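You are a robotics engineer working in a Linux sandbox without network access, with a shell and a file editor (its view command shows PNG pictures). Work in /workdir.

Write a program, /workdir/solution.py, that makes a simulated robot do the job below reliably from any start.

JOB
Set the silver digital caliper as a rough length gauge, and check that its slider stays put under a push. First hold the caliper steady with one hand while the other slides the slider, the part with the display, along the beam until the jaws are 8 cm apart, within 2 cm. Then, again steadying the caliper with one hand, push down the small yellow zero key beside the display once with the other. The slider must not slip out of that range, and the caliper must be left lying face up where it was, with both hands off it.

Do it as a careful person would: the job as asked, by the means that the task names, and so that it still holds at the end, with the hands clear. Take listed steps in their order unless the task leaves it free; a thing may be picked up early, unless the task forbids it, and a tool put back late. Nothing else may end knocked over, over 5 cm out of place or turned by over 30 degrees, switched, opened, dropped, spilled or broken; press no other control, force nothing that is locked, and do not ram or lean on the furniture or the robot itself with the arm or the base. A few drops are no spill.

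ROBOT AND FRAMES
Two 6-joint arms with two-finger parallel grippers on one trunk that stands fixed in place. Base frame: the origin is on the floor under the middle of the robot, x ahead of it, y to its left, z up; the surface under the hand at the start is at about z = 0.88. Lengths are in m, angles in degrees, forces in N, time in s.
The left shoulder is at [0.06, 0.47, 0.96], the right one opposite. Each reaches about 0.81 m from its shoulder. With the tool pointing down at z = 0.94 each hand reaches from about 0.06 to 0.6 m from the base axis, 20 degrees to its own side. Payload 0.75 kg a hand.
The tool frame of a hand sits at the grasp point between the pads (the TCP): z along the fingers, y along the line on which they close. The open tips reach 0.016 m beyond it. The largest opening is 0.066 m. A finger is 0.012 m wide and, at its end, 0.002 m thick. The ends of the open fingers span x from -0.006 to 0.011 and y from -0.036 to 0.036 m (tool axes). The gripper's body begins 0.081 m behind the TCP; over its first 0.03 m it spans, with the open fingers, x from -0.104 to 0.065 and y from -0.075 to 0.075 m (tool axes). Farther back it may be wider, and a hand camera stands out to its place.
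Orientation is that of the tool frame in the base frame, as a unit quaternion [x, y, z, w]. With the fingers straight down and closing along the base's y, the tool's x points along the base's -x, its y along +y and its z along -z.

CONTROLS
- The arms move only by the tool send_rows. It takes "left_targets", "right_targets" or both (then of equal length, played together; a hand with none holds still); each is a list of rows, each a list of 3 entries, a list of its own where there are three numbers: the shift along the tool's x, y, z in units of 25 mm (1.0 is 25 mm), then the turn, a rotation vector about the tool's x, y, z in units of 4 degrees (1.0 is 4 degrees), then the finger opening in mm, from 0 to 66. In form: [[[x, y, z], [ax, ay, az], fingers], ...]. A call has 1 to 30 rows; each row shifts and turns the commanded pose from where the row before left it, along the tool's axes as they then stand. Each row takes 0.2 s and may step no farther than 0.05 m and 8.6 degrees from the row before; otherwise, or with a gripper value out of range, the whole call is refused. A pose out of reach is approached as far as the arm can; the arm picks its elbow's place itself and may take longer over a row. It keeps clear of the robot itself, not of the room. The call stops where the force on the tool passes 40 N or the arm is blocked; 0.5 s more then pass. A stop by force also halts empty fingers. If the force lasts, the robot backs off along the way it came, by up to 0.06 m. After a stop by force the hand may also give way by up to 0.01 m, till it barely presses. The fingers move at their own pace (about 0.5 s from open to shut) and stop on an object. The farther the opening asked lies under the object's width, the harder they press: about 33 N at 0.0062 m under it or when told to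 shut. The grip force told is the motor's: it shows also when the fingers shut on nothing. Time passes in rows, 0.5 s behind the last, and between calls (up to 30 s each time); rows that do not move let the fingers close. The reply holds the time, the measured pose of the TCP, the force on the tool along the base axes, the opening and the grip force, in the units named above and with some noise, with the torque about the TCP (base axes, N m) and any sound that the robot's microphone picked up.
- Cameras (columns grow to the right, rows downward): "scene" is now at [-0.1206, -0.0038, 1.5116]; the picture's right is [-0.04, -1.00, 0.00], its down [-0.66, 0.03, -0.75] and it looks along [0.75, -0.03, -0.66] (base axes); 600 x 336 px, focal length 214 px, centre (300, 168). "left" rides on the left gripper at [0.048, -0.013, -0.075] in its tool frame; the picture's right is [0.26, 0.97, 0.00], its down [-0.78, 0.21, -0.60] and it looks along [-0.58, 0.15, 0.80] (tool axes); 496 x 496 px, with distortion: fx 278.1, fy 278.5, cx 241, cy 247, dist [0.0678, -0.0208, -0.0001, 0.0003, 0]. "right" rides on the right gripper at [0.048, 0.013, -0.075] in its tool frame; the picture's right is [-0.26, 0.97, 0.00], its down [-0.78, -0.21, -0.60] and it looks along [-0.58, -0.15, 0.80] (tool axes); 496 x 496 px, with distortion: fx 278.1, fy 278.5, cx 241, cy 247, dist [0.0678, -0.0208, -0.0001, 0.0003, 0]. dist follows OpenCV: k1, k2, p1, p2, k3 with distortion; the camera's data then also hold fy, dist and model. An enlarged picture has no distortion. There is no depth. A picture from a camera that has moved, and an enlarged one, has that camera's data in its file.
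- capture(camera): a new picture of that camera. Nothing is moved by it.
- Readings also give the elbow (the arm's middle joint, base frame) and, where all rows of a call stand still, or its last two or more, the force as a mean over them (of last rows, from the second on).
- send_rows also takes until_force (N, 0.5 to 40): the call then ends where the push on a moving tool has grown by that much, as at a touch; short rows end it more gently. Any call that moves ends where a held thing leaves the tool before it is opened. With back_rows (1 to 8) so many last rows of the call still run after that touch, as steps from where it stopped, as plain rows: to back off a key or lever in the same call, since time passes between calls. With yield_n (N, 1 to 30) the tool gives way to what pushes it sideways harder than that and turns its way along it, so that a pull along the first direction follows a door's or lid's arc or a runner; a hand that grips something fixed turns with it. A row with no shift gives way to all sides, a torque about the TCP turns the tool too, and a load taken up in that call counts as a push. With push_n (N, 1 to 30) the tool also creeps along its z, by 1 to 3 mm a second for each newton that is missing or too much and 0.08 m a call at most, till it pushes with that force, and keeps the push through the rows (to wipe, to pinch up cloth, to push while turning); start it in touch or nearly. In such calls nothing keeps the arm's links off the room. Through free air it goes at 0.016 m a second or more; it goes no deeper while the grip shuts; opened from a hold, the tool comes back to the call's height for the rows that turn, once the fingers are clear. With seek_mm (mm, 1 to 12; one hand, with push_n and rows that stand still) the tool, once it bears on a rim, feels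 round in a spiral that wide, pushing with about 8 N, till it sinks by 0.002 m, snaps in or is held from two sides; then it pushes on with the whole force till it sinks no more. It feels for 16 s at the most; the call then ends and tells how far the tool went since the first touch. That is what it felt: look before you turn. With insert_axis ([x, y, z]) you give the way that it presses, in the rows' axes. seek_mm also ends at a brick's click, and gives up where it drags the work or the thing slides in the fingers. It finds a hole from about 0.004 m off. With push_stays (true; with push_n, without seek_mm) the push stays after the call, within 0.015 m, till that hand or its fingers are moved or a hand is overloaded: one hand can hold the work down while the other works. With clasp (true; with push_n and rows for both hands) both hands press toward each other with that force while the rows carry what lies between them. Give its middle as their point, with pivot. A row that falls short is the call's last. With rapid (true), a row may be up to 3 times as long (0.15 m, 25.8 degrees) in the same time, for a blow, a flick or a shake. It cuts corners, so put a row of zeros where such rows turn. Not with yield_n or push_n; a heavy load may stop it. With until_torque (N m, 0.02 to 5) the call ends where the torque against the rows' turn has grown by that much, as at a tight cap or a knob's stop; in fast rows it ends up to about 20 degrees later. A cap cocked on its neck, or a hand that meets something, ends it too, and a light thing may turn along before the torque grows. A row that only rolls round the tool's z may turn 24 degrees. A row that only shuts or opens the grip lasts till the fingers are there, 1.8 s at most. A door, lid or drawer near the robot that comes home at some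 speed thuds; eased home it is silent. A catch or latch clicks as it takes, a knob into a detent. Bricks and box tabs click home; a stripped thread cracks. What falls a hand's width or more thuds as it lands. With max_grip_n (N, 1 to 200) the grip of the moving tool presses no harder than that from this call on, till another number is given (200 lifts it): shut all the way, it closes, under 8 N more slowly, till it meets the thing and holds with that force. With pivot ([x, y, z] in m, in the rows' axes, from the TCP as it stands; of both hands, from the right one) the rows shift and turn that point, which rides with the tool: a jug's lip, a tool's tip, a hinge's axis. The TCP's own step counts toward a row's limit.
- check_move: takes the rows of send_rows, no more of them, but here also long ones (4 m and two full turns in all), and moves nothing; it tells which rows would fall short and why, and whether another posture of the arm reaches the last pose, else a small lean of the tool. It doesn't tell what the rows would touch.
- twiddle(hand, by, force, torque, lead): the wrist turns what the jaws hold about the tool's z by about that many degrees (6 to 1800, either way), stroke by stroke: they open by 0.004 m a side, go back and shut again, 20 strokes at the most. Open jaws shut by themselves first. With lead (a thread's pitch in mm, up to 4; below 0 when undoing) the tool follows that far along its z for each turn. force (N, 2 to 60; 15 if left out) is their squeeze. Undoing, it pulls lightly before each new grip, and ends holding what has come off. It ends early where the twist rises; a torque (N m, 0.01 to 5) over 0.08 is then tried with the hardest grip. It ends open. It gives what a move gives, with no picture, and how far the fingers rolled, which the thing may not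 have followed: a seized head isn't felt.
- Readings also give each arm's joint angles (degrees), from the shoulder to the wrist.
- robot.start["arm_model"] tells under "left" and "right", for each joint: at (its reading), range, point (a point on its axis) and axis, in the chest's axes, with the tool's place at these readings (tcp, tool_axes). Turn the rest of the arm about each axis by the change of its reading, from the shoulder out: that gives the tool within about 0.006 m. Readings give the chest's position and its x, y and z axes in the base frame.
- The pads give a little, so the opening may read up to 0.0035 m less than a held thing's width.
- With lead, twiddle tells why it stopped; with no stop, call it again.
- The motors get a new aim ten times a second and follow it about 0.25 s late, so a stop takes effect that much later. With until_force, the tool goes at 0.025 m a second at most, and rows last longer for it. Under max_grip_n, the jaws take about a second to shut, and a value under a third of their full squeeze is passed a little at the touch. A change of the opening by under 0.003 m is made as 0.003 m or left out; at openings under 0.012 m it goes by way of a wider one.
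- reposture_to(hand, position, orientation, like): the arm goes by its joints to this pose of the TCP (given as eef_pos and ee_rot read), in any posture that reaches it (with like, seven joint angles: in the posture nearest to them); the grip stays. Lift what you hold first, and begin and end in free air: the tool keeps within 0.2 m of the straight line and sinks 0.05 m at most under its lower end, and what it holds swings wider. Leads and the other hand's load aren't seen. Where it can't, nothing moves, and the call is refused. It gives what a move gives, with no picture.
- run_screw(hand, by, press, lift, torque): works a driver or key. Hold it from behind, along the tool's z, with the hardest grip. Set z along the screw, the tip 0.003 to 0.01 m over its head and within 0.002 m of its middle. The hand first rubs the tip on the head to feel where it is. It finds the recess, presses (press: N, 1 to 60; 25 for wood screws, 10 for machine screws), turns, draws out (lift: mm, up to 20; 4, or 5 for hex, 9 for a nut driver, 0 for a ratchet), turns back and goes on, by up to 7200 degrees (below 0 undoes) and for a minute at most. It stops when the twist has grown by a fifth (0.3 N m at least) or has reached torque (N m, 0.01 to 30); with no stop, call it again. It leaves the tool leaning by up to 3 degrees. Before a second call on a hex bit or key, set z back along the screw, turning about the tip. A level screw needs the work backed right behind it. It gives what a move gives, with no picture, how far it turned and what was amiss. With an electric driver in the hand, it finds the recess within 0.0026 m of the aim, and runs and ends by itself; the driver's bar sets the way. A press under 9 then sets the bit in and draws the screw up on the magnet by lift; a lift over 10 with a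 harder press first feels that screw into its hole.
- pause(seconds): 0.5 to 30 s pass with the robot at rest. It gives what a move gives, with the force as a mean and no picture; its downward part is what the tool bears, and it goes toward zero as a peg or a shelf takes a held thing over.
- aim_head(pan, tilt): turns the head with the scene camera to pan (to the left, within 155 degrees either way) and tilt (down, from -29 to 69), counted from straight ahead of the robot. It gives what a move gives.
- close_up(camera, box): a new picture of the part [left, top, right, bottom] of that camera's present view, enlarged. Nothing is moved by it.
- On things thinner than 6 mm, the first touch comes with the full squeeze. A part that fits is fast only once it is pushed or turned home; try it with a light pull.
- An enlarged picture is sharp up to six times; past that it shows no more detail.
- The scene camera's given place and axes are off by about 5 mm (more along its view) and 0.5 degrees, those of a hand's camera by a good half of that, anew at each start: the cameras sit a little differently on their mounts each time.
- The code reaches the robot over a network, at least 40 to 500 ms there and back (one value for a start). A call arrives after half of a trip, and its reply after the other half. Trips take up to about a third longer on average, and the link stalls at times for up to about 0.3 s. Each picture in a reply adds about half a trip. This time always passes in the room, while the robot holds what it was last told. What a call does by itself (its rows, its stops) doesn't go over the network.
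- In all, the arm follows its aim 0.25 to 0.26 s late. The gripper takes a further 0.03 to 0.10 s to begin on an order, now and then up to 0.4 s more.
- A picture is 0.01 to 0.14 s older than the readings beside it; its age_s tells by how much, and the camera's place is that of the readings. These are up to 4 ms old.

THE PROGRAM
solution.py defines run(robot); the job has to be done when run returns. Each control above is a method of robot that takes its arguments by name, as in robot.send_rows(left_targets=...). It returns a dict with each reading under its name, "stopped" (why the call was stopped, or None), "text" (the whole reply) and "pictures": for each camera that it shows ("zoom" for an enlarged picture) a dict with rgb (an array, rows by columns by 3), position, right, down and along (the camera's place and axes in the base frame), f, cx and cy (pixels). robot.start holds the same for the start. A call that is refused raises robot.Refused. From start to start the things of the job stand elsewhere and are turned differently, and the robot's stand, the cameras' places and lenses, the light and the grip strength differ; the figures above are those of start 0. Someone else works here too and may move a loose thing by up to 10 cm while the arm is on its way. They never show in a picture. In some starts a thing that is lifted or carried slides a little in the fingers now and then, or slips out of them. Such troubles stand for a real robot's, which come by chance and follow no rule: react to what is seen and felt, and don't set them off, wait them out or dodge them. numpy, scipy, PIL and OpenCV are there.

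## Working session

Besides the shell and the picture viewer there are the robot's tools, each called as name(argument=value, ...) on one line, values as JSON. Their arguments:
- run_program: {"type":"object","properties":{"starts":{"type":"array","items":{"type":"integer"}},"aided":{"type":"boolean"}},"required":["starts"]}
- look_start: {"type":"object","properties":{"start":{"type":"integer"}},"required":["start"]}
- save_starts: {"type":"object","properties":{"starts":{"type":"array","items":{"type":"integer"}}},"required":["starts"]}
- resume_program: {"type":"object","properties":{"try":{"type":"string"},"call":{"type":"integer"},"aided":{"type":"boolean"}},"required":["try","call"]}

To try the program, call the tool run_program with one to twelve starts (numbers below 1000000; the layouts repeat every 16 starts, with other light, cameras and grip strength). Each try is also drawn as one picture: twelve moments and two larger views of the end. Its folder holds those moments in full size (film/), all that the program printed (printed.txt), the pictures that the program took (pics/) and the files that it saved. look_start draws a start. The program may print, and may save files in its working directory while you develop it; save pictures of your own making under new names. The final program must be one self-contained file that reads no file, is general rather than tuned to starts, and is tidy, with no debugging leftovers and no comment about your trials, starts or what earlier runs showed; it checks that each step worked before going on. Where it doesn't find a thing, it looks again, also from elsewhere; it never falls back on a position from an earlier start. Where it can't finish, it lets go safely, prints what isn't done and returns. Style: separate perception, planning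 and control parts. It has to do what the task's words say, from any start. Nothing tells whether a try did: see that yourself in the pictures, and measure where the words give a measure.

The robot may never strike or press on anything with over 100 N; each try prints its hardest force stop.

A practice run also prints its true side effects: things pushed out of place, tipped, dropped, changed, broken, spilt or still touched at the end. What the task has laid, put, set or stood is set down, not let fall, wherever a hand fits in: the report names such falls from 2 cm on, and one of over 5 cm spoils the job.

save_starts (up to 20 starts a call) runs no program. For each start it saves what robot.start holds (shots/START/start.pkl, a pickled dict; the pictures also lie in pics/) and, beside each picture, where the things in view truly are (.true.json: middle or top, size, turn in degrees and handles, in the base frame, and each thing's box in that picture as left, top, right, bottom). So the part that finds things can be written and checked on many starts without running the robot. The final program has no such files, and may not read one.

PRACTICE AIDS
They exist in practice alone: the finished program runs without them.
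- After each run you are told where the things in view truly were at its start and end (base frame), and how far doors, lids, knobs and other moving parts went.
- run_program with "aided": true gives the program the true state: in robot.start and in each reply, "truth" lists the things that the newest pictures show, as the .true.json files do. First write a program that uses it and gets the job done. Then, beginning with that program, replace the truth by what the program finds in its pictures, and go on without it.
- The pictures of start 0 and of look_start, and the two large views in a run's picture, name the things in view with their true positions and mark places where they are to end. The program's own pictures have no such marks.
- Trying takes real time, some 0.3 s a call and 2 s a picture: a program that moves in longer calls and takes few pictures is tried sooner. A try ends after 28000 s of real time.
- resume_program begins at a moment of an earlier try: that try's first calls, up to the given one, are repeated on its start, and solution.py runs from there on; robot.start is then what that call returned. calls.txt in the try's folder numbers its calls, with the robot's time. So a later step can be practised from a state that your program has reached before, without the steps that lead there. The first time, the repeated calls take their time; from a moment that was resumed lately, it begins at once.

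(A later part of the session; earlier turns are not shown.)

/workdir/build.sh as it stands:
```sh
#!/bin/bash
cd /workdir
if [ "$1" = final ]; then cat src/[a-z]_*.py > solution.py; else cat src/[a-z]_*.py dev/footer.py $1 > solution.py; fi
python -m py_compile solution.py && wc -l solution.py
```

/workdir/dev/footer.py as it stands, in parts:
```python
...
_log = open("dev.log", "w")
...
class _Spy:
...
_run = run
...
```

run_program(starts=[16,17,18,19,20,21,22,23], aided=true)

```text
start 16: the program crashed; ended at 20 s after 9 calls; force stops 0; side effects: none; picture: runs/013_start16/film.png
truly, at the start (base frame, m): digital caliper middle [0.429, 0.016, 0.884], turned -91.0 degrees; caliper slider middle [0.441, 0.093, 0.889], slid to -0.0 (shut 0.0, open 0.15); caliper power key middle [0.432, 0.11, 0.897], slid to -0.0 (shut 0.0, open 0.001); steel block middle [0.595, 0.21, 0.89], turned -90.0 degrees; aluminium block middle [0.59, 0.295, 0.895], turned -90.0 degrees; vise knob middle [0.62, 0.41, 0.913], turned to -0.0 degrees (shut 0.0, open 360.0)
truly, at the end (base frame, m): digital caliper middle [0.429, 0.016, 0.884], turned -91.0 degrees; caliper slider middle [0.441, 0.093, 0.889], slid to -0.0 (shut 0.0, open 0.15); caliper zero key middle [0.432, 0.09, 0.896], slid to -0.0 (shut 0.0, open 0.001); caliper power key middle [0.432, 0.11, 0.897], slid to -0.0 (shut 0.0, open 0.001); pink grinding wheel middle [0.771, -0.071, 0.94], turned to -0.0 degrees (shut 0.0, open 360.0); small bench grinder middle [0.742, -0.004, 0.93], turned -90.0 degrees; steel block middle [0.595, 0.21, 0.89], turned -90.0 degrees; large plastic bag middle [0.802, 0.005, 0.959]; aluminium block middle [0.59, 0.295, 0.895], turned -90.0 degrees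; long clamp bolt middle [0.727, -0.35, 0.896], turned -70.0 degrees; vise knob middle [0.62, 0.41, 0.913], turned to -0.0 degrees (shut 0.0, open 360.0); black rubber hose middle [0.844, -0.208, 0.898]; tin lid middle [0.808, -0.316, 0.893], turned -90.0 degrees
truly, parts that move: caliper slider slides from 0 (shut) to 150 (open) mm: -0 at the start, -0 to -0 on the way, -0 at the end; caliper power key slides from 0 (shut) to 1 (open) mm: -0 at the start, -0 to -0 on the way, -0 at the end; vise knob turns from 0 (shut) to 360 (open) degrees: -0 at the start, -0 to -0 on the way, -0 at the end; caliper zero key slides from 0 (shut) to 1 (open) mm: -0 at the start, -0 to -0 on the way, -0 at the end; short bolt's clamp plate slides from 0 (shut) to 66 (open) mm: 11 at the start, 11 to 11 on the way, 11 at the end; pink grinding wheel turns from 0 (shut) to 360 (open) degrees: -0 at the start, -0 to -0 on the way, -0 at the end
Traceback (most recent call last):
  File "solution.py", line 1114, in run
    try: _run(_Spy(robot))
         ~~~~^^^^^^^^^^^^^
  File "solution.py", line 1024, in run
    Job(robot).do()
    ~~~~~~~~~~~~~^^
  File "solution.py", line 1014, in do
    self.attempt()
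    ~~~~~~~~~~~~^^
  File "solution.py", line 999, in attempt
    self.take_hold()
    ~~~~~~~~~~~~~~^^
  File "solution.py", line 1081, in g
    _say("==", name); return fn(self, *a, **k)
                             ~~^^^^^^^^^^^^^^^
  File "solution.py", line 915, in take_hold
    self.hand_look(arm, (ROUGH, ROUGH) if first else (NEAR, NEAR))
    ~~~~~~~~~~~~~~^^^^^^^^^^^^^^^^^^^^^^^^^^^^^^^^^^^^^^^^^^^^^^^^
  File "solution.py", line 881, in hand_look
    fit = fit_from_hand(self.hand_view(arm), self.caliper, arm.tool, doubt, gap_doubt)
  File "solution.py", line 1064, in g
    _pk.dump((dict(pose=view.pose, balls=view.balls), caliper.pose, caliper.gap, a, k, fit.pose, fit.gap, _J.get("call"), _J.get("w")), open(f"fit_{_n[0]:02d}.pkl", "wb"))
    ~~~~~~~~^^^^^^^^^^^^^^^^^^^^^^^^^^^^^^^^^^^^^^^^^^^^^^^^^^^^^^^^^^^^^^^^^^^^^^^^^^^^^^^^^^^^^^^^^^^^^^^^^^^^^^^^^^^^^^^^^^^^^^^^^^^^^^^^^^^^^^^^^^^^^^^^^^^^^^^^^^^^^^^
_pickle.PicklingError: Can't pickle <class '<run_path>.Doubt'>: import of module '<run_path>' failed

start 17: the program crashed; ended at 16 s after 9 calls; force stops 0; side effects: none; picture: runs/013_start17/film.png
truly, at the start (base frame, m): digital caliper middle [0.366, -0.063, 0.884], turned -96.0 degrees; caliper slider middle [0.384, 0.012, 0.889], slid to -0.0 (shut 0.0, open 0.15); caliper zero key middle [0.375, 0.01, 0.896], slid to -0.0 (shut 0.0, open 0.001); caliper power key middle [0.377, 0.03, 0.897], slid to -0.0 (shut 0.0, open 0.001); steel block middle [0.595, 0.16, 0.89], turned -90.0 degrees; aluminium block middle [0.59, 0.245, 0.895], turned -90.0 degrees
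truly, at the end (base frame, m): digital caliper middle [0.366, -0.063, 0.884], turned -96.0 degrees; caliper slider middle [0.384, 0.012, 0.889], slid to -0.0 (shut 0.0, open 0.15); caliper zero key middle [0.375, 0.01, 0.896], slid to -0.0 (shut 0.0, open 0.001); caliper power key middle [0.377, 0.03, 0.897], slid to -0.0 (shut 0.0, open 0.001); small plastic bag middle [0.706, -0.159, 0.883]; aluminium block middle [0.59, 0.245, 0.895], turned -90.0 degrees; vise knob middle [0.62, 0.359, 0.913], turned to -0.0 degrees (shut 0.0, open 360.0); pink grinding wheel middle [0.771, -0.121, 0.94], turned to -0.0 degrees (shut 0.0, open 360.0); small bench grinder middle [0.742, -0.054, 0.93], turned -90.0 degrees; steel block middle [0.595, 0.16, 0.89], turned -90.0 degrees; spanner middle [0.778, -0.266, 0.884], turned -22.0 degrees; spanner middle [0.796, -0.239, 0.884], turned -14.0 degrees; vise jaw middle [0.62, 0.489, 0.913], slid to -0.0 (shut -0.04, open 0.044)
truly, parts that move: caliper slider slides from 0 (shut) to 150 (open) mm: -0 at the start, -0 to -0 on the way, -0 at the end; caliper zero key slides from 0 (shut) to 1 (open) mm: -0 at the start, -0 to -0 on the way, -0 at the end; caliper power key slides from 0 (shut) to 1 (open) mm: -0 at the start, -0 to -0 on the way, -0 at the end; vise knob turns from 0 (shut) to 360 (open) degrees: -0 at the start, -0 to -0 on the way, -0 at the end; vise jaw slides from -40 (shut) to 44 (open) mm: -0 at the start, -0 to -0 on the way, -0 at the end; short bolt's clamp plate slides from 0 (shut) to 66 (open) mm: 11 at the start, 11 to 11 on the way, 11 at the end; pink grinding wheel turns from 0 (shut) to 360 (open) degrees: -0 at the start, -0 to -0 on the way, -0 at the end
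Traceback (most recent call last):
  File "solution.py", line 1114, in run
    try: _run(_Spy(robot))
         ~~~~^^^^^^^^^^^^^
  File "solution.py", line 1024, in run
    Job(robot).do()
    ~~~~~~~~~~~~~^^
  File "solution.py", line 1014, in do
    self.attempt()
    ~~~~~~~~~~~~^^
  File "solution.py", line 999, in attempt
    self.take_hold()
    ~~~~~~~~~~~~~~^^
  File "solution.py", line 1081, in g
    _say("==", name); return fn(self, *a, **k)
                             ~~^^^^^^^^^^^^^^^
  File "solution.py", line 915, in take_hold
    self.hand_look(arm, (ROUGH, ROUGH) if first else (NEAR, NEAR))
    ~~~~~~~~~~~~~~^^^^^^^^^^^^^^^^^^^^^^^^^^^^^^^^^^^^^^^^^^^^^^^^
  File "solution.py", line 881, in hand_look
    fit = fit_from_hand(self.hand_view(arm), self.caliper, arm.tool, doubt, gap_doubt)
  File "solution.py", line 1064, in g
    _pk.dump((dict(pose=view.pose, balls=view.balls), caliper.pose, caliper.gap, a, k, fit.pose, fit.gap, _J.get("call"), _J.get("w")), open(f"fit_{_n[0]:02d}.pkl", "wb"))
    ~~~~~~~~^^^^^^^^^^^^^^^^^^^^^^^^^^^^^^^^^^^^^^^^^^^^^^^^^^^^^^^^^^^^^^^^^^^^^^^^^^^^^^^^^^^^^^^^^^^^^^^^^^^^^^^^^^^^^^^^^^^^^^^^^^^^^^^^^^^^^^^^^^^^^^^^^^^^^^^^^^^^^^^
_pickle.PicklingError: Can't pickle <class '<run_path>.Doubt'>: import of module '<run_path>' failed

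start 18: the program crashed; ended at 13 s after 9 calls; force stops 0; side effects: none; picture: runs/013_start18/film.png
truly, at the start (base frame, m): digital caliper middle [0.417, 0.014, 0.884], turned -138.0 degrees; caliper slider middle [0.481, 0.058, 0.889], slid to -0.0 (shut 0.0, open 0.15); caliper power key middle [0.488, 0.076, 0.897], slid to -0.0 (shut 0.0, open 0.001); steel block middle [0.595, 0.26, 0.89], turned -90.0 degrees; aluminium block middle [0.59, 0.345, 0.895], turned -90.0 degrees; short clamp bolt middle [0.642, -0.184, 0.891], turned 77.0 degrees; grinder switch middle [0.686, 0.075, 0.905], turned to -12.0 degrees (shut -12.0, open 12.0); flange nut middle [0.639, -0.2, 0.89], turned 77.0 degrees
truly, at the end (base frame, m): digital caliper middle [0.417, 0.014, 0.884], turned -138.0 degrees; caliper slider middle [0.481, 0.058, 0.889], slid to -0.0 (shut 0.0, open 0.15); caliper zero key middle [0.473, 0.063, 0.896], slid to -0.0 (shut 0.0, open 0.001); caliper lock screw middle [0.501, 0.048, 0.886], turned to 0.0 degrees (shut 0.0, open 180.0); caliper power key middle [0.488, 0.076, 0.897], slid to -0.0 (shut 0.0, open 0.001); short clamp bolt middle [0.642, -0.184, 0.891], turned 77.0 degrees; flange nut middle [0.639, -0.2, 0.89], turned 77.0 degrees; small plastic bag middle [0.706, -0.059, 0.883]; grinder switch middle [0.686, 0.075, 0.905], turned to -12.0 degrees (shut -12.0, open 12.0); aluminium block middle [0.59, 0.345, 0.895], turned -90.0 degrees; steel block middle [0.595, 0.26, 0.89], turned -90.0 degrees; pink grinding wheel middle [0.771, -0.021, 0.94], turned to -0.0 degrees (shut 0.0, open 360.0); small bench grinder middle [0.742, 0.046, 0.93], turned -90.0 degrees; vise knob middle [0.62, 0.459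, 0.913], turned to -0.0 degrees (shut 0.0, open 360.0); spanner middle [0.778, -0.166, 0.884], turned -22.0 degrees
truly, parts that move: caliper slider slides from 0 (shut) to 150 (open) mm: -0 at the start, -0 to -0 on the way, -0 at the end; caliper power key slides from 0 (shut) to 1 (open) mm: -0 at the start, -0 to -0 on the way, -0 at the end; grinder switch turns from -12 (shut) to 12 (open) degrees: -12 at the start, -12 to -12 on the way, -12 at the end; vise knob turns from 0 (shut) to 360 (open) degrees: -0 at the start, -0 to -0 on the way, -0 at the end; caliper zero key slides from 0 (shut) to 1 (open) mm: -0 at the start, -0 to -0 on the way, -0 at the end; caliper lock screw turns from 0 (shut) to 180 (open) degrees: 0 at the start, 0 to 0 on the way, 0 at the end; short bolt's clamp plate slides from 0 (shut) to 66 (open) mm: 11 at the start, 11 to 11 on the way, 11 at the end; pink grinding wheel turns from 0 (shut) to 360 (open) degrees: -0 at the start, -0 to -0 on the way, -0 at the end
Traceback (most recent call last):
  File "solution.py", line 1114, in run
    try: _run(_Spy(robot))
         ~~~~^^^^^^^^^^^^^
  File "solution.py", line 1024, in run
    Job(robot).do()
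    ~~~~~~~~~~~~~^^
  File "solution.py", line 1014, in do
    self.attempt()
    ~~~~~~~~~~~~^^
  File "solution.py", line 999, in attempt
    self.take_hold()
    ~~~~~~~~~~~~~~^^
  File "solution.py", line 1081, in g
    _say("==", name); return fn(self, *a, **k)
                             ~~^^^^^^^^^^^^^^^
  File "solution.py", line 915, in take_hold
    self.hand_look(arm, (ROUGH, ROUGH) if first else (NEAR, NEAR))
    ~~~~~~~~~~~~~~^^^^^^^^^^^^^^^^^^^^^^^^^^^^^^^^^^^^^^^^^^^^^^^^
  File "solution.py", line 881, in hand_look
    fit = fit_from_hand(self.hand_view(arm), self.caliper, arm.tool, doubt, gap_doubt)
  File "solution.py", line 1064, in g
    _pk.dump((dict(pose=view.pose, balls=view.balls), caliper.pose, caliper.gap, a, k, fit.pose, fit.gap, _J.get("call"), _J.get("w")), open(f"fit_{_n[0]:02d}.pkl", "wb"))
    ~~~~~~~~^^^^^^^^^^^^^^^^^^^^^^^^^^^^^^^^^^^^^^^^^^^^^^^^^^^^^^^^^^^^^^^^^^^^^^^^^^^^^^^^^^^^^^^^^^^^^^^^^^^^^^^^^^^^^^^^^^^^^^^^^^^^^^^^^^^^^^^^^^^^^^^^^^^^^^^^^^^^^^^
_pickle.PicklingError: Can't pickle <class '<run_path>.Doubt'>: import of module '<run_path>' failed

start 19: the program crashed; ended at 14 s after 9 calls; force stops 0; side effects: none; picture: runs/013_start19/film.png
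truly, at the start (base frame, m): digital caliper middle [0.391, -0.106, 0.884], turned -22.0 degrees; caliper slider middle [0.323, -0.068, 0.889], slid to -0.0 (shut 0.0, open 0.15); caliper zero key middle [0.323, -0.078, 0.896], slid to -0.0 (shut 0.0, open 0.001); caliper power key middle [0.304, -0.07, 0.897], slid to -0.0 (shut 0.0, open 0.001); caliper lock screw middle [0.323, -0.046, 0.886], turned to 0.0 degrees (shut 0.0, open 180.0); steel block middle [0.595, 0.16, 0.89], turned -90.0 degrees; aluminium block middle [0.59, 0.245, 0.895], turned -90.0 degrees; short clamp bolt middle [0.642, -0.284, 0.891], turned 77.0 degrees; flange nut middle [0.639, -0.3, 0.89], turned 77.0 degrees; short bolt's clamp plate middle [0.659, -0.269, 0.892], slid to 0.011 (shut 0.0, open 0.066)
truly, at the end (base frame, m): digital caliper middle [0.391, -0.106, 0.884], turned -22.0 degrees; caliper slider middle [0.323, -0.068, 0.889], slid to -0.0 (shut 0.0, open 0.15); caliper zero key middle [0.323, -0.078, 0.896], slid to -0.0 (shut 0.0, open 0.001); short clamp bolt middle [0.642, -0.284, 0.891], turned 77.0 degrees; small plastic bag middle [0.706, -0.159, 0.883]; short bolt's clamp plate middle [0.659, -0.269, 0.892], slid to 0.011 (shut 0.0, open 0.066); caliper lock screw middle [0.323, -0.046, 0.886], turned to 0.0 degrees (shut 0.0, open 180.0); caliper power key middle [0.304, -0.07, 0.897], slid to -0.0 (shut 0.0, open 0.001); grinder switch middle [0.686, -0.025, 0.905], turned to -12.0 degrees (shut -12.0, open 12.0); flange nut middle [0.639, -0.3, 0.89], turned 77.0 degrees; large brass washer middle [0.721, -0.206, 0.881], turned -90.0 degrees; small brass washer middle [0.722, -0.207, 0.883], turned -90.0 degrees; pink grinding wheel middle [0.771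, -0.121, 0.94], turned to -0.0 degrees (shut 0.0, open 360.0); small bench grinder middle [0.742, -0.054, 0.93], turned -90.0 degrees; abrasive disc middle [0.774, -0.196, 0.885], turned -90.0 degrees; spanner middle [0.778, -0.266, 0.884], turned -22.0 degrees
truly, parts that move: caliper slider slides from 0 (shut) to 150 (open) mm: -0 at the start, -0 to -0 on the way, -0 at the end; caliper zero key slides from 0 (shut) to 1 (open) mm: -0 at the start, -0 to -0 on the way, -0 at the end; caliper power key slides from 0 (shut) to 1 (open) mm: -0 at the start, -0 to -0 on the way, -0 at the end; caliper lock screw turns from 0 (shut) to 180 (open) degrees: 0 at the start, 0 to 0 on the way, 0 at the end; short bolt's clamp plate slides from 0 (shut) to 66 (open) mm: 11 at the start, 11 to 11 on the way, 11 at the end; vise knob turns from 0 (shut) to 360 (open) degrees: -0 at the start, -0 to -0 on the way, -0 at the end; vise jaw slides from -40 (shut) to 44 (open) mm: -0 at the start, -0 to -0 on the way, -0 at the end; grinder switch turns from -12 (shut) to 12 (open) degrees: -12 at the start, -12 to -12 on the way, -12 at the end
Traceback (most recent call last):
  File "solution.py", line 1114, in run
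    try: _run(_Spy(robot))
         ~~~~^^^^^^^^^^^^^
  File "solution.py", line 1024, in run
    Job(robot).do()
    ~~~~~~~~~~~~~^^
  File "solution.py", line 1014, in do
    self.attempt()
    ~~~~~~~~~~~~^^
  File "solution.py", line 999, in attempt
    self.take_hold()
    ~~~~~~~~~~~~~~^^
  File "solution.py", line 1081, in g
    _say("==", name); return fn(self, *a, **k)
                             ~~^^^^^^^^^^^^^^^
  File "solution.py", line 915, in take_hold
    self.hand_look(arm, (ROUGH, ROUGH) if first else (NEAR, NEAR))
    ~~~~~~~~~~~~~~^^^^^^^^^^^^^^^^^^^^^^^^^^^^^^^^^^^^^^^^^^^^^^^^
  File "solution.py", line 881, in hand_look
    fit = fit_from_hand(self.hand_view(arm), self.caliper, arm.tool, doubt, gap_doubt)
  File "solution.py", line 1064, in g
    _pk.dump((dict(pose=view.pose, balls=view.balls), caliper.pose, caliper.gap, a, k, fit.pose, fit.gap, _J.get("call"), _J.get("w")), open(f"fit_{_n[0]:02d}.pkl", "wb"))
    ~~~~~~~~^^^^^^^^^^^^^^^^^^^^^^^^^^^^^^^^^^^^^^^^^^^^^^^^^^^^^^^^^^^^^^^^^^^^^^^^^^^^^^^^^^^^^^^^^^^^^^^^^^^^^^^^^^^^^^^^^^^^^^^^^^^^^^^^^^^^^^^^^^^^^^^^^^^^^^^^^^^^^^^
_pickle.PicklingError: Can't pickle <class '<run_path>.Doubt'>: import of module '<run_path>' failed

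start 20: the program crashed; ended at 18 s after 10 calls; force stops 0; side effects: none; picture: runs/013_start20/film.png
truly, at the start (base frame, m): digital caliper middle [0.408, 0.042, 0.884], turned -107.0 degrees; caliper slider middle [0.44, 0.113, 0.889], slid to -0.0 (shut 0.0, open 0.15); caliper zero key middle [0.43, 0.112, 0.896], slid to -0.0 (shut 0.0, open 0.001); caliper power key middle [0.436, 0.131, 0.897], slid to -0.0 (shut 0.0, open 0.001); steel block middle [0.595, 0.26, 0.89], turned -90.0 degrees; short clamp bolt middle [0.642, -0.184, 0.891], turned 77.0 degrees; flange nut middle [0.639, -0.2, 0.89], turned 77.0 degrees; short bolt's clamp plate middle [0.66, -0.168, 0.892], slid to 0.011 (shut 0.0, open 0.066)
truly, at the end (base frame, m): digital caliper middle [0.408, 0.042, 0.884], turned -107.0 degrees; caliper slider middle [0.44, 0.113, 0.889], slid to -0.0 (shut 0.0, open 0.15); caliper zero key middle [0.43, 0.112, 0.896], slid to -0.0 (shut 0.0, open 0.001); caliper power key middle [0.436, 0.131, 0.897], slid to -0.0 (shut 0.0, open 0.001); small plastic bag middle [0.706, -0.059, 0.883]; grinder switch middle [0.686, 0.075, 0.905], turned to -12.0 degrees (shut -12.0, open 12.0); aluminium block middle [0.59, 0.345, 0.895], turned -90.0 degrees; pink grinding wheel middle [0.771, -0.021, 0.94], turned to -0.0 degrees (shut 0.0, open 360.0); small bench grinder middle [0.742, 0.046, 0.93], turned -90.0 degrees; steel block middle [0.595, 0.26, 0.89], turned -90.0 degrees; abrasive disc middle [0.774, -0.096, 0.885], turned -90.0 degrees; spanner middle [0.796, -0.139, 0.884], turned -14.0 degrees; wheel mandrel middle [0.794, -0.122, 0.889], turned 11.0 degrees; vise knob middle [0.62, 0.46, 0.913], turned to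 -0.0 degrees (shut 0.0, open 360.0); large plastic bag middle [0.802, 0.055, 0.959]
truly, parts that move: caliper slider slides from 0 (shut) to 150 (open) mm: -0 at the start, -0 to -0 on the way, -0 at the end; caliper zero key slides from 0 (shut) to 1 (open) mm: -0 at the start, -0 to -0 on the way, -0 at the end; caliper power key slides from 0 (shut) to 1 (open) mm: -0 at the start, -0 to -0 on the way, -0 at the end; short bolt's clamp plate slides from 0 (shut) to 66 (open) mm: 11 at the start, 11 to 11 on the way, 11 at the end; vise knob turns from 0 (shut) to 360 (open) degrees: -0 at the start, -0 to -0 on the way, -0 at the end; grinder switch turns from -12 (shut) to 12 (open) degrees: -12 at the start, -12 to -12 on the way, -12 at the end; pink grinding wheel turns from 0 (shut) to 360 (open) degrees: -0 at the start, -0 to -0 on the way, -0 at the end; long bolt's clamp plate slides from 0 (shut) to 76 (open) mm: 31.5 at the start, 31.5 to 31.5 on the way, 31.5 at the end
Traceback (most recent call last):
  File "solution.py", line 1114, in run
    try: _run(_Spy(robot))
         ~~~~^^^^^^^^^^^^^
  File "solution.py", line 1024, in run
    Job(robot).do()
    ~~~~~~~~~~~~~^^
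  File "solution.py", line 1014, in do
    self.attempt()
    ~~~~~~~~~~~~^^
  File "solution.py", line 999, in attempt
    self.take_hold()
    ~~~~~~~~~~~~~~^^
  File "solution.py", line 1081, in g
    _say("==", name); return fn(self, *a, **k)
                             ~~^^^^^^^^^^^^^^^
  File "solution.py", line 915, in take_hold
    self.hand_look(arm, (ROUGH, ROUGH) if first else (NEAR, NEAR))
    ~~~~~~~~~~~~~~^^^^^^^^^^^^^^^^^^^^^^^^^^^^^^^^^^^^^^^^^^^^^^^^
  File "solution.py", line 881, in hand_look
    fit = fit_from_hand(self.hand_view(arm), self.caliper, arm.tool, doubt, gap_doubt)
  File "solution.py", line 1064, in g
    _pk.dump((dict(pose=view.pose, balls=view.balls), caliper.pose, caliper.gap, a, k, fit.pose, fit.gap, _J.get("call"), _J.get("w")), open(f"fit_{_n[0]:02d}.pkl", "wb"))
    ~~~~~~~~^^^^^^^^^^^^^^^^^^^^^^^^^^^^^^^^^^^^^^^^^^^^^^^^^^^^^^^^^^^^^^^^^^^^^^^^^^^^^^^^^^^^^^^^^^^^^^^^^^^^^^^^^^^^^^^^^^^^^^^^^^^^^^^^^^^^^^^^^^^^^^^^^^^^^^^^^^^^^^^
_pickle.PicklingError: Can't pickle <class '<run_path>.Doubt'>: import of module '<run_path>' failed

start 21: the program crashed; ended at 15 s after 9 calls; force stops 0; side effects: none; picture: runs/013_start21/film.png
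truly, at the start (base frame, m): digital caliper middle [0.363, -0.08, 0.884], turned -63.0 degrees; caliper slider middle [0.337, -0.007, 0.889], slid to -0.0 (shut 0.0, open 0.15); caliper zero key middle [0.33, -0.014, 0.896], slid to -0.0 (shut 0.0, open 0.001); caliper power key middle [0.321, 0.004, 0.897], slid to -0.0 (shut 0.0, open 0.001); caliper lock screw middle [0.352, 0.01, 0.886], turned to 0.0 degrees (shut 0.0, open 180.0); flange nut middle [0.589, -0.2, 0.89], turned 77.0 degrees; short clamp bolt middle [0.592, -0.184, 0.891], turned 77.0 degrees; short bolt's clamp plate middle [0.61, -0.168, 0.892], slid to 0.011 (shut 0.0, open 0.066); steel block middle [0.545, 0.26, 0.89], turned -90.0 degrees; grinder switch middle [0.636, 0.075, 0.905], turned to -12.0 degrees (shut -12.0, open 12.0); small plastic bag middle [0.656, -0.059, 0.883]; aluminium block middle [0.54, 0.345, 0.895], turned -90.0 degrees
truly, at the end (base frame, m): digital caliper middle [0.363, -0.08, 0.884], turned -63.0 degrees; caliper slider middle [0.337, -0.007, 0.889], slid to -0.0 (shut 0.0, open 0.15); caliper zero key middle [0.33, -0.014, 0.896], slid to -0.0 (shut 0.0, open 0.001); flange nut middle [0.589, -0.2, 0.89], turned 77.0 degrees; short clamp bolt middle [0.592, -0.184, 0.891], turned 77.0 degrees; nylon offcut middle [0.581, -0.258, 0.881], turned -65.0 degrees; short bolt's clamp plate middle [0.61, -0.168, 0.892], slid to 0.011 (shut 0.0, open 0.066); caliper lock screw middle [0.352, 0.01, 0.886], turned to 0.0 degrees (shut 0.0, open 180.0); caliper power key middle [0.321, 0.004, 0.897], slid to -0.0 (shut 0.0, open 0.001); small plastic bag middle [0.656, -0.059, 0.883]; long clamp bolt middle [0.677, -0.3, 0.896], turned -70.0 degrees; spanner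 middle [0.728, -0.166, 0.884], turned -22.0 degrees; abrasive disc middle [0.724, -0.096, 0.885], turned -90.0 degrees; spanner middle [0.746, -0.139, 0.884], turned -14.0 degrees; long-nose pliers middle [0.766, -0.183, 0.893], turned -22.0 degrees; pink grinding wheel middle [0.721, -0.021, 0.94], turned to -0.0 degrees (shut 0.0, open 360.0)
truly, parts that move: caliper slider slides from 0 (shut) to 150 (open) mm: -0 at the start, -0 to -0 on the way, -0 at the end; caliper zero key slides from 0 (shut) to 1 (open) mm: -0 at the start, -0 to -0 on the way, -0 at the end; caliper power key slides from 0 (shut) to 1 (open) mm: -0 at the start, -0 to -0 on the way, -0 at the end; caliper lock screw turns from 0 (shut) to 180 (open) degrees: 0 at the start, 0 to 0 on the way, 0 at the end; short bolt's clamp plate slides from 0 (shut) to 66 (open) mm: 11 at the start, 11 to 11 on the way, 11 at the end; grinder switch turns from -12 (shut) to 12 (open) degrees: -12 at the start, -12 to -12 on the way, -12 at the end; vise knob turns from 0 (shut) to 360 (open) degrees: -0 at the start, -0 to -0 on the way, -0 at the end; front handwheel grip turns from 0 (shut) to 360 (open) degrees: 0 at the start, 0 to 0 on the way, 0 at the end
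Traceback (most recent call last):
  File "solution.py", line 1114, in run
    try: _run(_Spy(robot))
         ~~~~^^^^^^^^^^^^^
  File "solution.py", line 1024, in run
    Job(robot).do()
    ~~~~~~~~~~~~~^^
  File "solution.py", line 1014, in do
    self.attempt()
    ~~~~~~~~~~~~^^
  File "solution.py", line 999, in attempt
    self.take_hold()
    ~~~~~~~~~~~~~~^^
  File "solution.py", line 1081, in g
    _say("==", name); return fn(self, *a, **k)
                             ~~^^^^^^^^^^^^^^^
  File "solution.py", line 915, in take_hold
    self.hand_look(arm, (ROUGH, ROUGH) if first else (NEAR, NEAR))
    ~~~~~~~~~~~~~~^^^^^^^^^^^^^^^^^^^^^^^^^^^^^^^^^^^^^^^^^^^^^^^^
  File "solution.py", line 881, in hand_look
    fit = fit_from_hand(self.hand_view(arm), self.caliper, arm.tool, doubt, gap_doubt)
  File "solution.py", line 1064, in g
    _pk.dump((dict(pose=view.pose, balls=view.balls), caliper.pose, caliper.gap, a, k, fit.pose, fit.gap, _J.get("call"), _J.get("w")), open(f"fit_{_n[0]:02d}.pkl", "wb"))
    ~~~~~~~~^^^^^^^^^^^^^^^^^^^^^^^^^^^^^^^^^^^^^^^^^^^^^^^^^^^^^^^^^^^^^^^^^^^^^^^^^^^^^^^^^^^^^^^^^^^^^^^^^^^^^^^^^^^^^^^^^^^^^^^^^^^^^^^^^^^^^^^^^^^^^^^^^^^^^^^^^^^^^^^
_pickle.PicklingError: Can't pickle <class '<run_path>.Doubt'>: import of module '<run_path>' failed

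start 22: the program crashed; ended at 18 s after 9 calls; force stops 0; side effects: none; picture: runs/013_start22/film.png
truly, at the start (base frame, m): digital caliper middle [0.408, -0.088, 0.884], turned -45.0 degrees; caliper slider middle [0.361, -0.026, 0.889], slid to -0.0 (shut 0.0, open 0.15); caliper zero key middle [0.356, -0.035, 0.896], slid to -0.0 (shut 0.0, open 0.001); caliper power key middle [0.342, -0.021, 0.897], slid to -0.0 (shut 0.0, open 0.001); caliper lock screw middle [0.369, -0.006, 0.886], turned to 0.0 degrees (shut 0.0, open 180.0); steel block middle [0.595, 0.16, 0.89], turned -90.0 degrees; short clamp bolt middle [0.642, -0.284, 0.891], turned 77.0 degrees; aluminium block middle [0.59, 0.245, 0.895], turned -90.0 degrees; flange nut middle [0.639, -0.3, 0.89], turned 77.0 degrees; short bolt's clamp plate middle [0.659, -0.269, 0.892], slid to 0.011 (shut 0.0, open 0.066)
truly, at the end (base frame, m): digital caliper middle [0.408, -0.088, 0.884], turned -45.0 degrees; caliper slider middle [0.361, -0.026, 0.889], slid to -0.0 (shut 0.0, open 0.15); caliper zero key middle [0.356, -0.035, 0.896], slid to -0.0 (shut 0.0, open 0.001); short clamp bolt middle [0.642, -0.284, 0.891], turned 77.0 degrees; short bolt's clamp plate middle [0.659, -0.269, 0.892], slid to 0.011 (shut 0.0, open 0.066); flange nut middle [0.639, -0.3, 0.89], turned 77.0 degrees; caliper lock screw middle [0.369, -0.006, 0.886], turned to 0.0 degrees (shut 0.0, open 180.0); caliper power key middle [0.342, -0.021, 0.897], slid to -0.0 (shut 0.0, open 0.001); pink grinding wheel middle [0.771, -0.121, 0.94], turned to -0.0 degrees (shut 0.0, open 360.0); small bench grinder middle [0.742, -0.054, 0.93], turned -90.0 degrees; spanner middle [0.778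, -0.266, 0.884], turned -22.0 degrees; spanner middle [0.796, -0.239, 0.884], turned -14.0 degrees; large plastic bag middle [0.802, -0.045, 0.959]; long-nose pliers middle [0.816, -0.283, 0.893], turned -22.0 degrees; black screw middle [0.826, -0.168, 0.884], turned 3.0 degrees; pliers arm middle [0.807, -0.271, 0.892], turned to 0.0 degrees (shut 0.0, open 28.0)
truly, parts that move: caliper slider slides from 0 (shut) to 150 (open) mm: -0 at the start, -0 to -0 on the way, -0 at the end; caliper zero key slides from 0 (shut) to 1 (open) mm: -0 at the start, -0 to -0 on the way, -0 at the end; caliper power key slides from 0 (shut) to 1 (open) mm: -0 at the start, -0 to -0 on the way, -0 at the end; caliper lock screw turns from 0 (shut) to 180 (open) degrees: 0 at the start, 0 to 0 on the way, 0 at the end; short bolt's clamp plate slides from 0 (shut) to 66 (open) mm: 11 at the start, 11 to 11 on the way, 11 at the end; vise knob turns from 0 (shut) to 360 (open) degrees: -0 at the start, -0 to -0 on the way, -0 at the end; vise jaw slides from -40 (shut) to 44 (open) mm: -0 at the start, -0 to -0 on the way, -0 at the end; pink grinding wheel turns from 0 (shut) to 360 (open) degrees: -0 at the start, -0 to -0 on the way, -0 at the end
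Traceback (most recent call last):
  File "solution.py", line 1114, in run
    try: _run(_Spy(robot))
         ~~~~^^^^^^^^^^^^^
  File "solution.py", line 1024, in run
    Job(robot).do()
    ~~~~~~~~~~~~~^^
  File "solution.py", line 1014, in do
    self.attempt()
    ~~~~~~~~~~~~^^
  File "solution.py", line 999, in attempt
    self.take_hold()
    ~~~~~~~~~~~~~~^^
  File "solution.py", line 1081, in g
    _say("==", name); return fn(self, *a, **k)
                             ~~^^^^^^^^^^^^^^^
  File "solution.py", line 915, in take_hold
    self.hand_look(arm, (ROUGH, ROUGH) if first else (NEAR, NEAR))
    ~~~~~~~~~~~~~~^^^^^^^^^^^^^^^^^^^^^^^^^^^^^^^^^^^^^^^^^^^^^^^^
  File "solution.py", line 881, in hand_look
    fit = fit_from_hand(self.hand_view(arm), self.caliper, arm.tool, doubt, gap_doubt)
  File "solution.py", line 1064, in g
    _pk.dump((dict(pose=view.pose, balls=view.balls), caliper.pose, caliper.gap, a, k, fit.pose, fit.gap, _J.get("call"), _J.get("w")), open(f"fit_{_n[0]:02d}.pkl", "wb"))
    ~~~~~~~~^^^^^^^^^^^^^^^^^^^^^^^^^^^^^^^^^^^^^^^^^^^^^^^^^^^^^^^^^^^^^^^^^^^^^^^^^^^^^^^^^^^^^^^^^^^^^^^^^^^^^^^^^^^^^^^^^^^^^^^^^^^^^^^^^^^^^^^^^^^^^^^^^^^^^^^^^^^^^^^
_pickle.PicklingError: Can't pickle <class '<run_path>.Doubt'>: import of module '<run_path>' failed

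start 23: the program crashed; ended at 21 s after 10 calls; force stops 0; side effects: none; picture: runs/013_start23/film.png
truly, at the start (base frame, m): digital caliper middle [0.337, -0.088, 0.884], turned -117.0 degrees; caliper slider middle [0.382, -0.024, 0.889], slid to -0.0 (shut 0.0, open 0.15); caliper zero key middle [0.372, -0.023, 0.896], slid to -0.0 (shut 0.0, open 0.001); caliper power key middle [0.381, -0.005, 0.897], slid to -0.0 (shut 0.0, open 0.001); caliper lock screw middle [0.404, -0.026, 0.886], turned to 0.0 degrees (shut 0.0, open 180.0); short clamp bolt middle [0.592, -0.234, 0.891], turned 77.0 degrees; flange nut middle [0.589, -0.25, 0.89], turned 77.0 degrees; short bolt's clamp plate middle [0.61, -0.219, 0.892], slid to 0.011 (shut 0.0, open 0.066); steel block middle [0.545, 0.21, 0.89], turned -90.0 degrees; aluminium block middle [0.54, 0.295, 0.895], turned -90.0 degrees; small plastic bag middle [0.656, -0.109, 0.883]; grinder switch middle [0.636, 0.025, 0.905], turned to -12.0 degrees (shut -12.0, open 12.0); large brass washer middle [0.671, -0.156, 0.881], turned -90.0 degrees; small brass washer middle [0.672, -0.157, 0.883], turned -90.0 degrees
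truly, at the end (base frame, m): digital caliper middle [0.337, -0.088, 0.884], turned -117.0 degrees; caliper slider middle [0.382, -0.024, 0.889], slid to -0.0 (shut 0.0, open 0.15); caliper zero key middle [0.372, -0.023, 0.896], slid to -0.0 (shut 0.0, open 0.001); caliper power key middle [0.381, -0.005, 0.897], slid to -0.0 (shut 0.0, open 0.001); short clamp bolt middle [0.592, -0.234, 0.891], turned 77.0 degrees; aluminium block middle [0.54, 0.295, 0.895], turned -90.0 degrees; small plastic bag middle [0.656, -0.109, 0.883]; steel block middle [0.545, 0.21, 0.89], turned -90.0 degrees; vise knob middle [0.57, 0.409, 0.913], turned to -0.0 degrees (shut 0.0, open 360.0); grinder switch middle [0.636, 0.025, 0.905], turned to -12.0 degrees (shut -12.0, open 12.0); long clamp bolt middle [0.677, -0.35, 0.896], turned -70.0 degrees; spanner middle [0.728, -0.216, 0.884], turned -22.0 degrees; brass block middle [0.63, 0.305, 0.892], turned -90.0 degrees; vise jaw middle [0.57, 0.539, 0.913], slid to -0.0 (shut -0.04, open 0.044); pink grinding wheel middle [0.721, -0.071, 0.94], turned to -0.0 degrees (shut 0.0, open 360.0); spanner middle [0.746, -0.189, 0.884], turned -14.0 degrees
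truly, parts that move: caliper slider slides from 0 (shut) to 150 (open) mm: -0 at the start, -0 to -0 on the way, -0 at the end; caliper zero key slides from 0 (shut) to 1 (open) mm: -0 at the start, -0 to -0 on the way, -0 at the end; caliper power key slides from 0 (shut) to 1 (open) mm: -0 at the start, -0 to -0 on the way, -0 at the end; caliper lock screw turns from 0 (shut) to 180 (open) degrees: 0 at the start, 0 to 0 on the way, 0 at the end; short bolt's clamp plate slides from 0 (shut) to 66 (open) mm: 11 at the start, 11 to 11 on the way, 11 at the end; grinder switch turns from -12 (shut) to 12 (open) degrees: -12 at the start, -12 to -12 on the way, -12 at the end; vise knob turns from 0 (shut) to 360 (open) degrees: -0 at the start, -0 to -0 on the way, -0 at the end; vise jaw slides from -40 (shut) to 44 (open) mm: -0 at the start, -0 to -0 on the way, -0 at the end
Traceback (most recent call last):
  File "solution.py", line 1114, in run
    try: _run(_Spy(robot))
         ~~~~^^^^^^^^^^^^^
  File "solution.py", line 1024, in run
    Job(robot).do()
    ~~~~~~~~~~~~~^^
  File "solution.py", line 1014, in do
    self.attempt()
    ~~~~~~~~~~~~^^
  File "solution.py", line 999, in attempt
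    self.take_hold()
    ~~~~~~~~~~~~~~^^
  File "solution.py", line 1081, in g
    _say("==", name); return fn(self, *a, **k)
                             ~~^^^^^^^^^^^^^^^
  File "solution.py", line 915, in take_hold
    self.hand_look(arm, (ROUGH, ROUGH) if first else (NEAR, NEAR))
    ~~~~~~~~~~~~~~^^^^^^^^^^^^^^^^^^^^^^^^^^^^^^^^^^^^^^^^^^^^^^^^
  File "solution.py", line 881, in hand_look
    fit = fit_from_hand(self.hand_view(arm), self.caliper, arm.tool, doubt, gap_doubt)
  File "solution.py", line 1064, in g
    _pk.dump((dict(pose=view.pose, balls=view.balls), caliper.pose, caliper.gap, a, k, fit.pose, fit.gap, _J.get("call"), _J.get("w")), open(f"fit_{_n[0]:02d}.pkl", "wb"))
    ~~~~~~~~^^^^^^^^^^^^^^^^^^^^^^^^^^^^^^^^^^^^^^^^^^^^^^^^^^^^^^^^^^^^^^^^^^^^^^^^^^^^^^^^^^^^^^^^^^^^^^^^^^^^^^^^^^^^^^^^^^^^^^^^^^^^^^^^^^^^^^^^^^^^^^^^^^^^^^^^^^^^^^^
_pickle.PicklingError: Can't pickle <class '<run_path>.Doubt'>: import of module '<run_path>' failed
```

```bash
cd /workdir && python - <<'E'
f='/workdir/dev/footer.py'
s=open(f).read()
s=s.replace("caliper.pose, caliper.gap, a, k, fit.pose","caliper.pose, caliper.gap, [vars(x) if isinstance(x, Doubt) else x for x in a], k, fit.pose")
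s=s.replace('''    try: _run(_Spy(robot))
''','''    try: _run(_Spy(robot))
    except Exception as e:
        import traceback; traceback.print_exc(file=_log); _log.flush(); print("CRASH", repr(e)[:200])
''')
open(f,'w').write(s)
E
./build.sh; rm -rf runs/013_*
```

```text
1117 solution.py
```

run_program(starts=[19], aided=true)

```text
start 19: the program ran to its end; ended at 257 s after 171 calls; force stops 0; side effects: none; picture: runs/014_start19/film.png
truly, at the start (base frame, m): digital caliper middle [0.391, -0.106, 0.884], turned -22.0 degrees; caliper slider middle [0.323, -0.068, 0.889], slid to -0.0 (shut 0.0, open 0.15); caliper zero key middle [0.323, -0.078, 0.896], slid to -0.0 (shut 0.0, open 0.001); caliper power key middle [0.304, -0.07, 0.897], slid to -0.0 (shut 0.0, open 0.001); caliper lock screw middle [0.323, -0.046, 0.886], turned to 0.0 degrees (shut 0.0, open 180.0); steel block middle [0.595, 0.16, 0.89], turned -90.0 degrees; aluminium block middle [0.59, 0.245, 0.895], turned -90.0 degrees; short clamp bolt middle [0.642, -0.284, 0.891], turned 77.0 degrees; flange nut middle [0.639, -0.3, 0.89], turned 77.0 degrees; short bolt's clamp plate middle [0.659, -0.269, 0.892], slid to 0.011 (shut 0.0, open 0.066)
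truly, at the end (base frame, m): digital caliper middle [0.39, -0.107, 0.885], turned -22.0 degrees; caliper slider middle [0.393, -0.096, 0.888], slid to 0.0752 (shut 0.0, open 0.15); caliper zero key middle [0.392, -0.106, 0.896], slid to -0.0 (shut 0.0, open 0.001); caliper power key middle [0.374, -0.098, 0.896], slid to -0.0 (shut 0.0, open 0.001); caliper lock screw middle [0.393, -0.074, 0.885], turned to 0.0 degrees (shut 0.0, open 180.0); aluminium block middle [0.59, 0.245, 0.895], turned -90.0 degrees; vise knob middle [0.62, 0.359, 0.913], turned to -0.0 degrees (shut 0.0, open 360.0); steel block middle [0.595, 0.16, 0.89], turned -90.0 degrees; flange nut middle [0.639, -0.3, 0.89], turned 77.0 degrees; short clamp bolt middle [0.642, -0.284, 0.891], turned 77.0 degrees
truly, parts that move: caliper slider slides from 0 (shut) to 150 (open) mm: -0 at the start, -0 to 75.2 on the way, 75.2 at the end; caliper zero key slides from 0 (shut) to 1 (open) mm: -0 at the start, -0 to 1 on the way, -0 at the end; caliper power key slides from 0 (shut) to 1 (open) mm: -0 at the start, -0 to -0 on the way, -0 at the end; caliper lock screw turns from 0 (shut) to 180 (open) degrees: 0 at the start, 0 to 0 on the way, 0 at the end; short bolt's clamp plate slides from 0 (shut) to 66 (open) mm: 11 at the start, 11 to 11 on the way, 11 at the end; vise knob turns from 0 (shut) to 360 (open) degrees: -0 at the start, -0 to -0 on the way, -0 at the end; vise jaw slides from -40 (shut) to 44 (open) mm: -0 at the start, -0 to -0 on the way, -0 at the end; grinder switch turns from -12 (shut) to 12 (open) degrees: -12 at the start, -12 to -12 on the way, -12 at the end
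Interrupted: the jaws are 18 mm apart.
Done: the jaws are 75 mm apart after the press.
```

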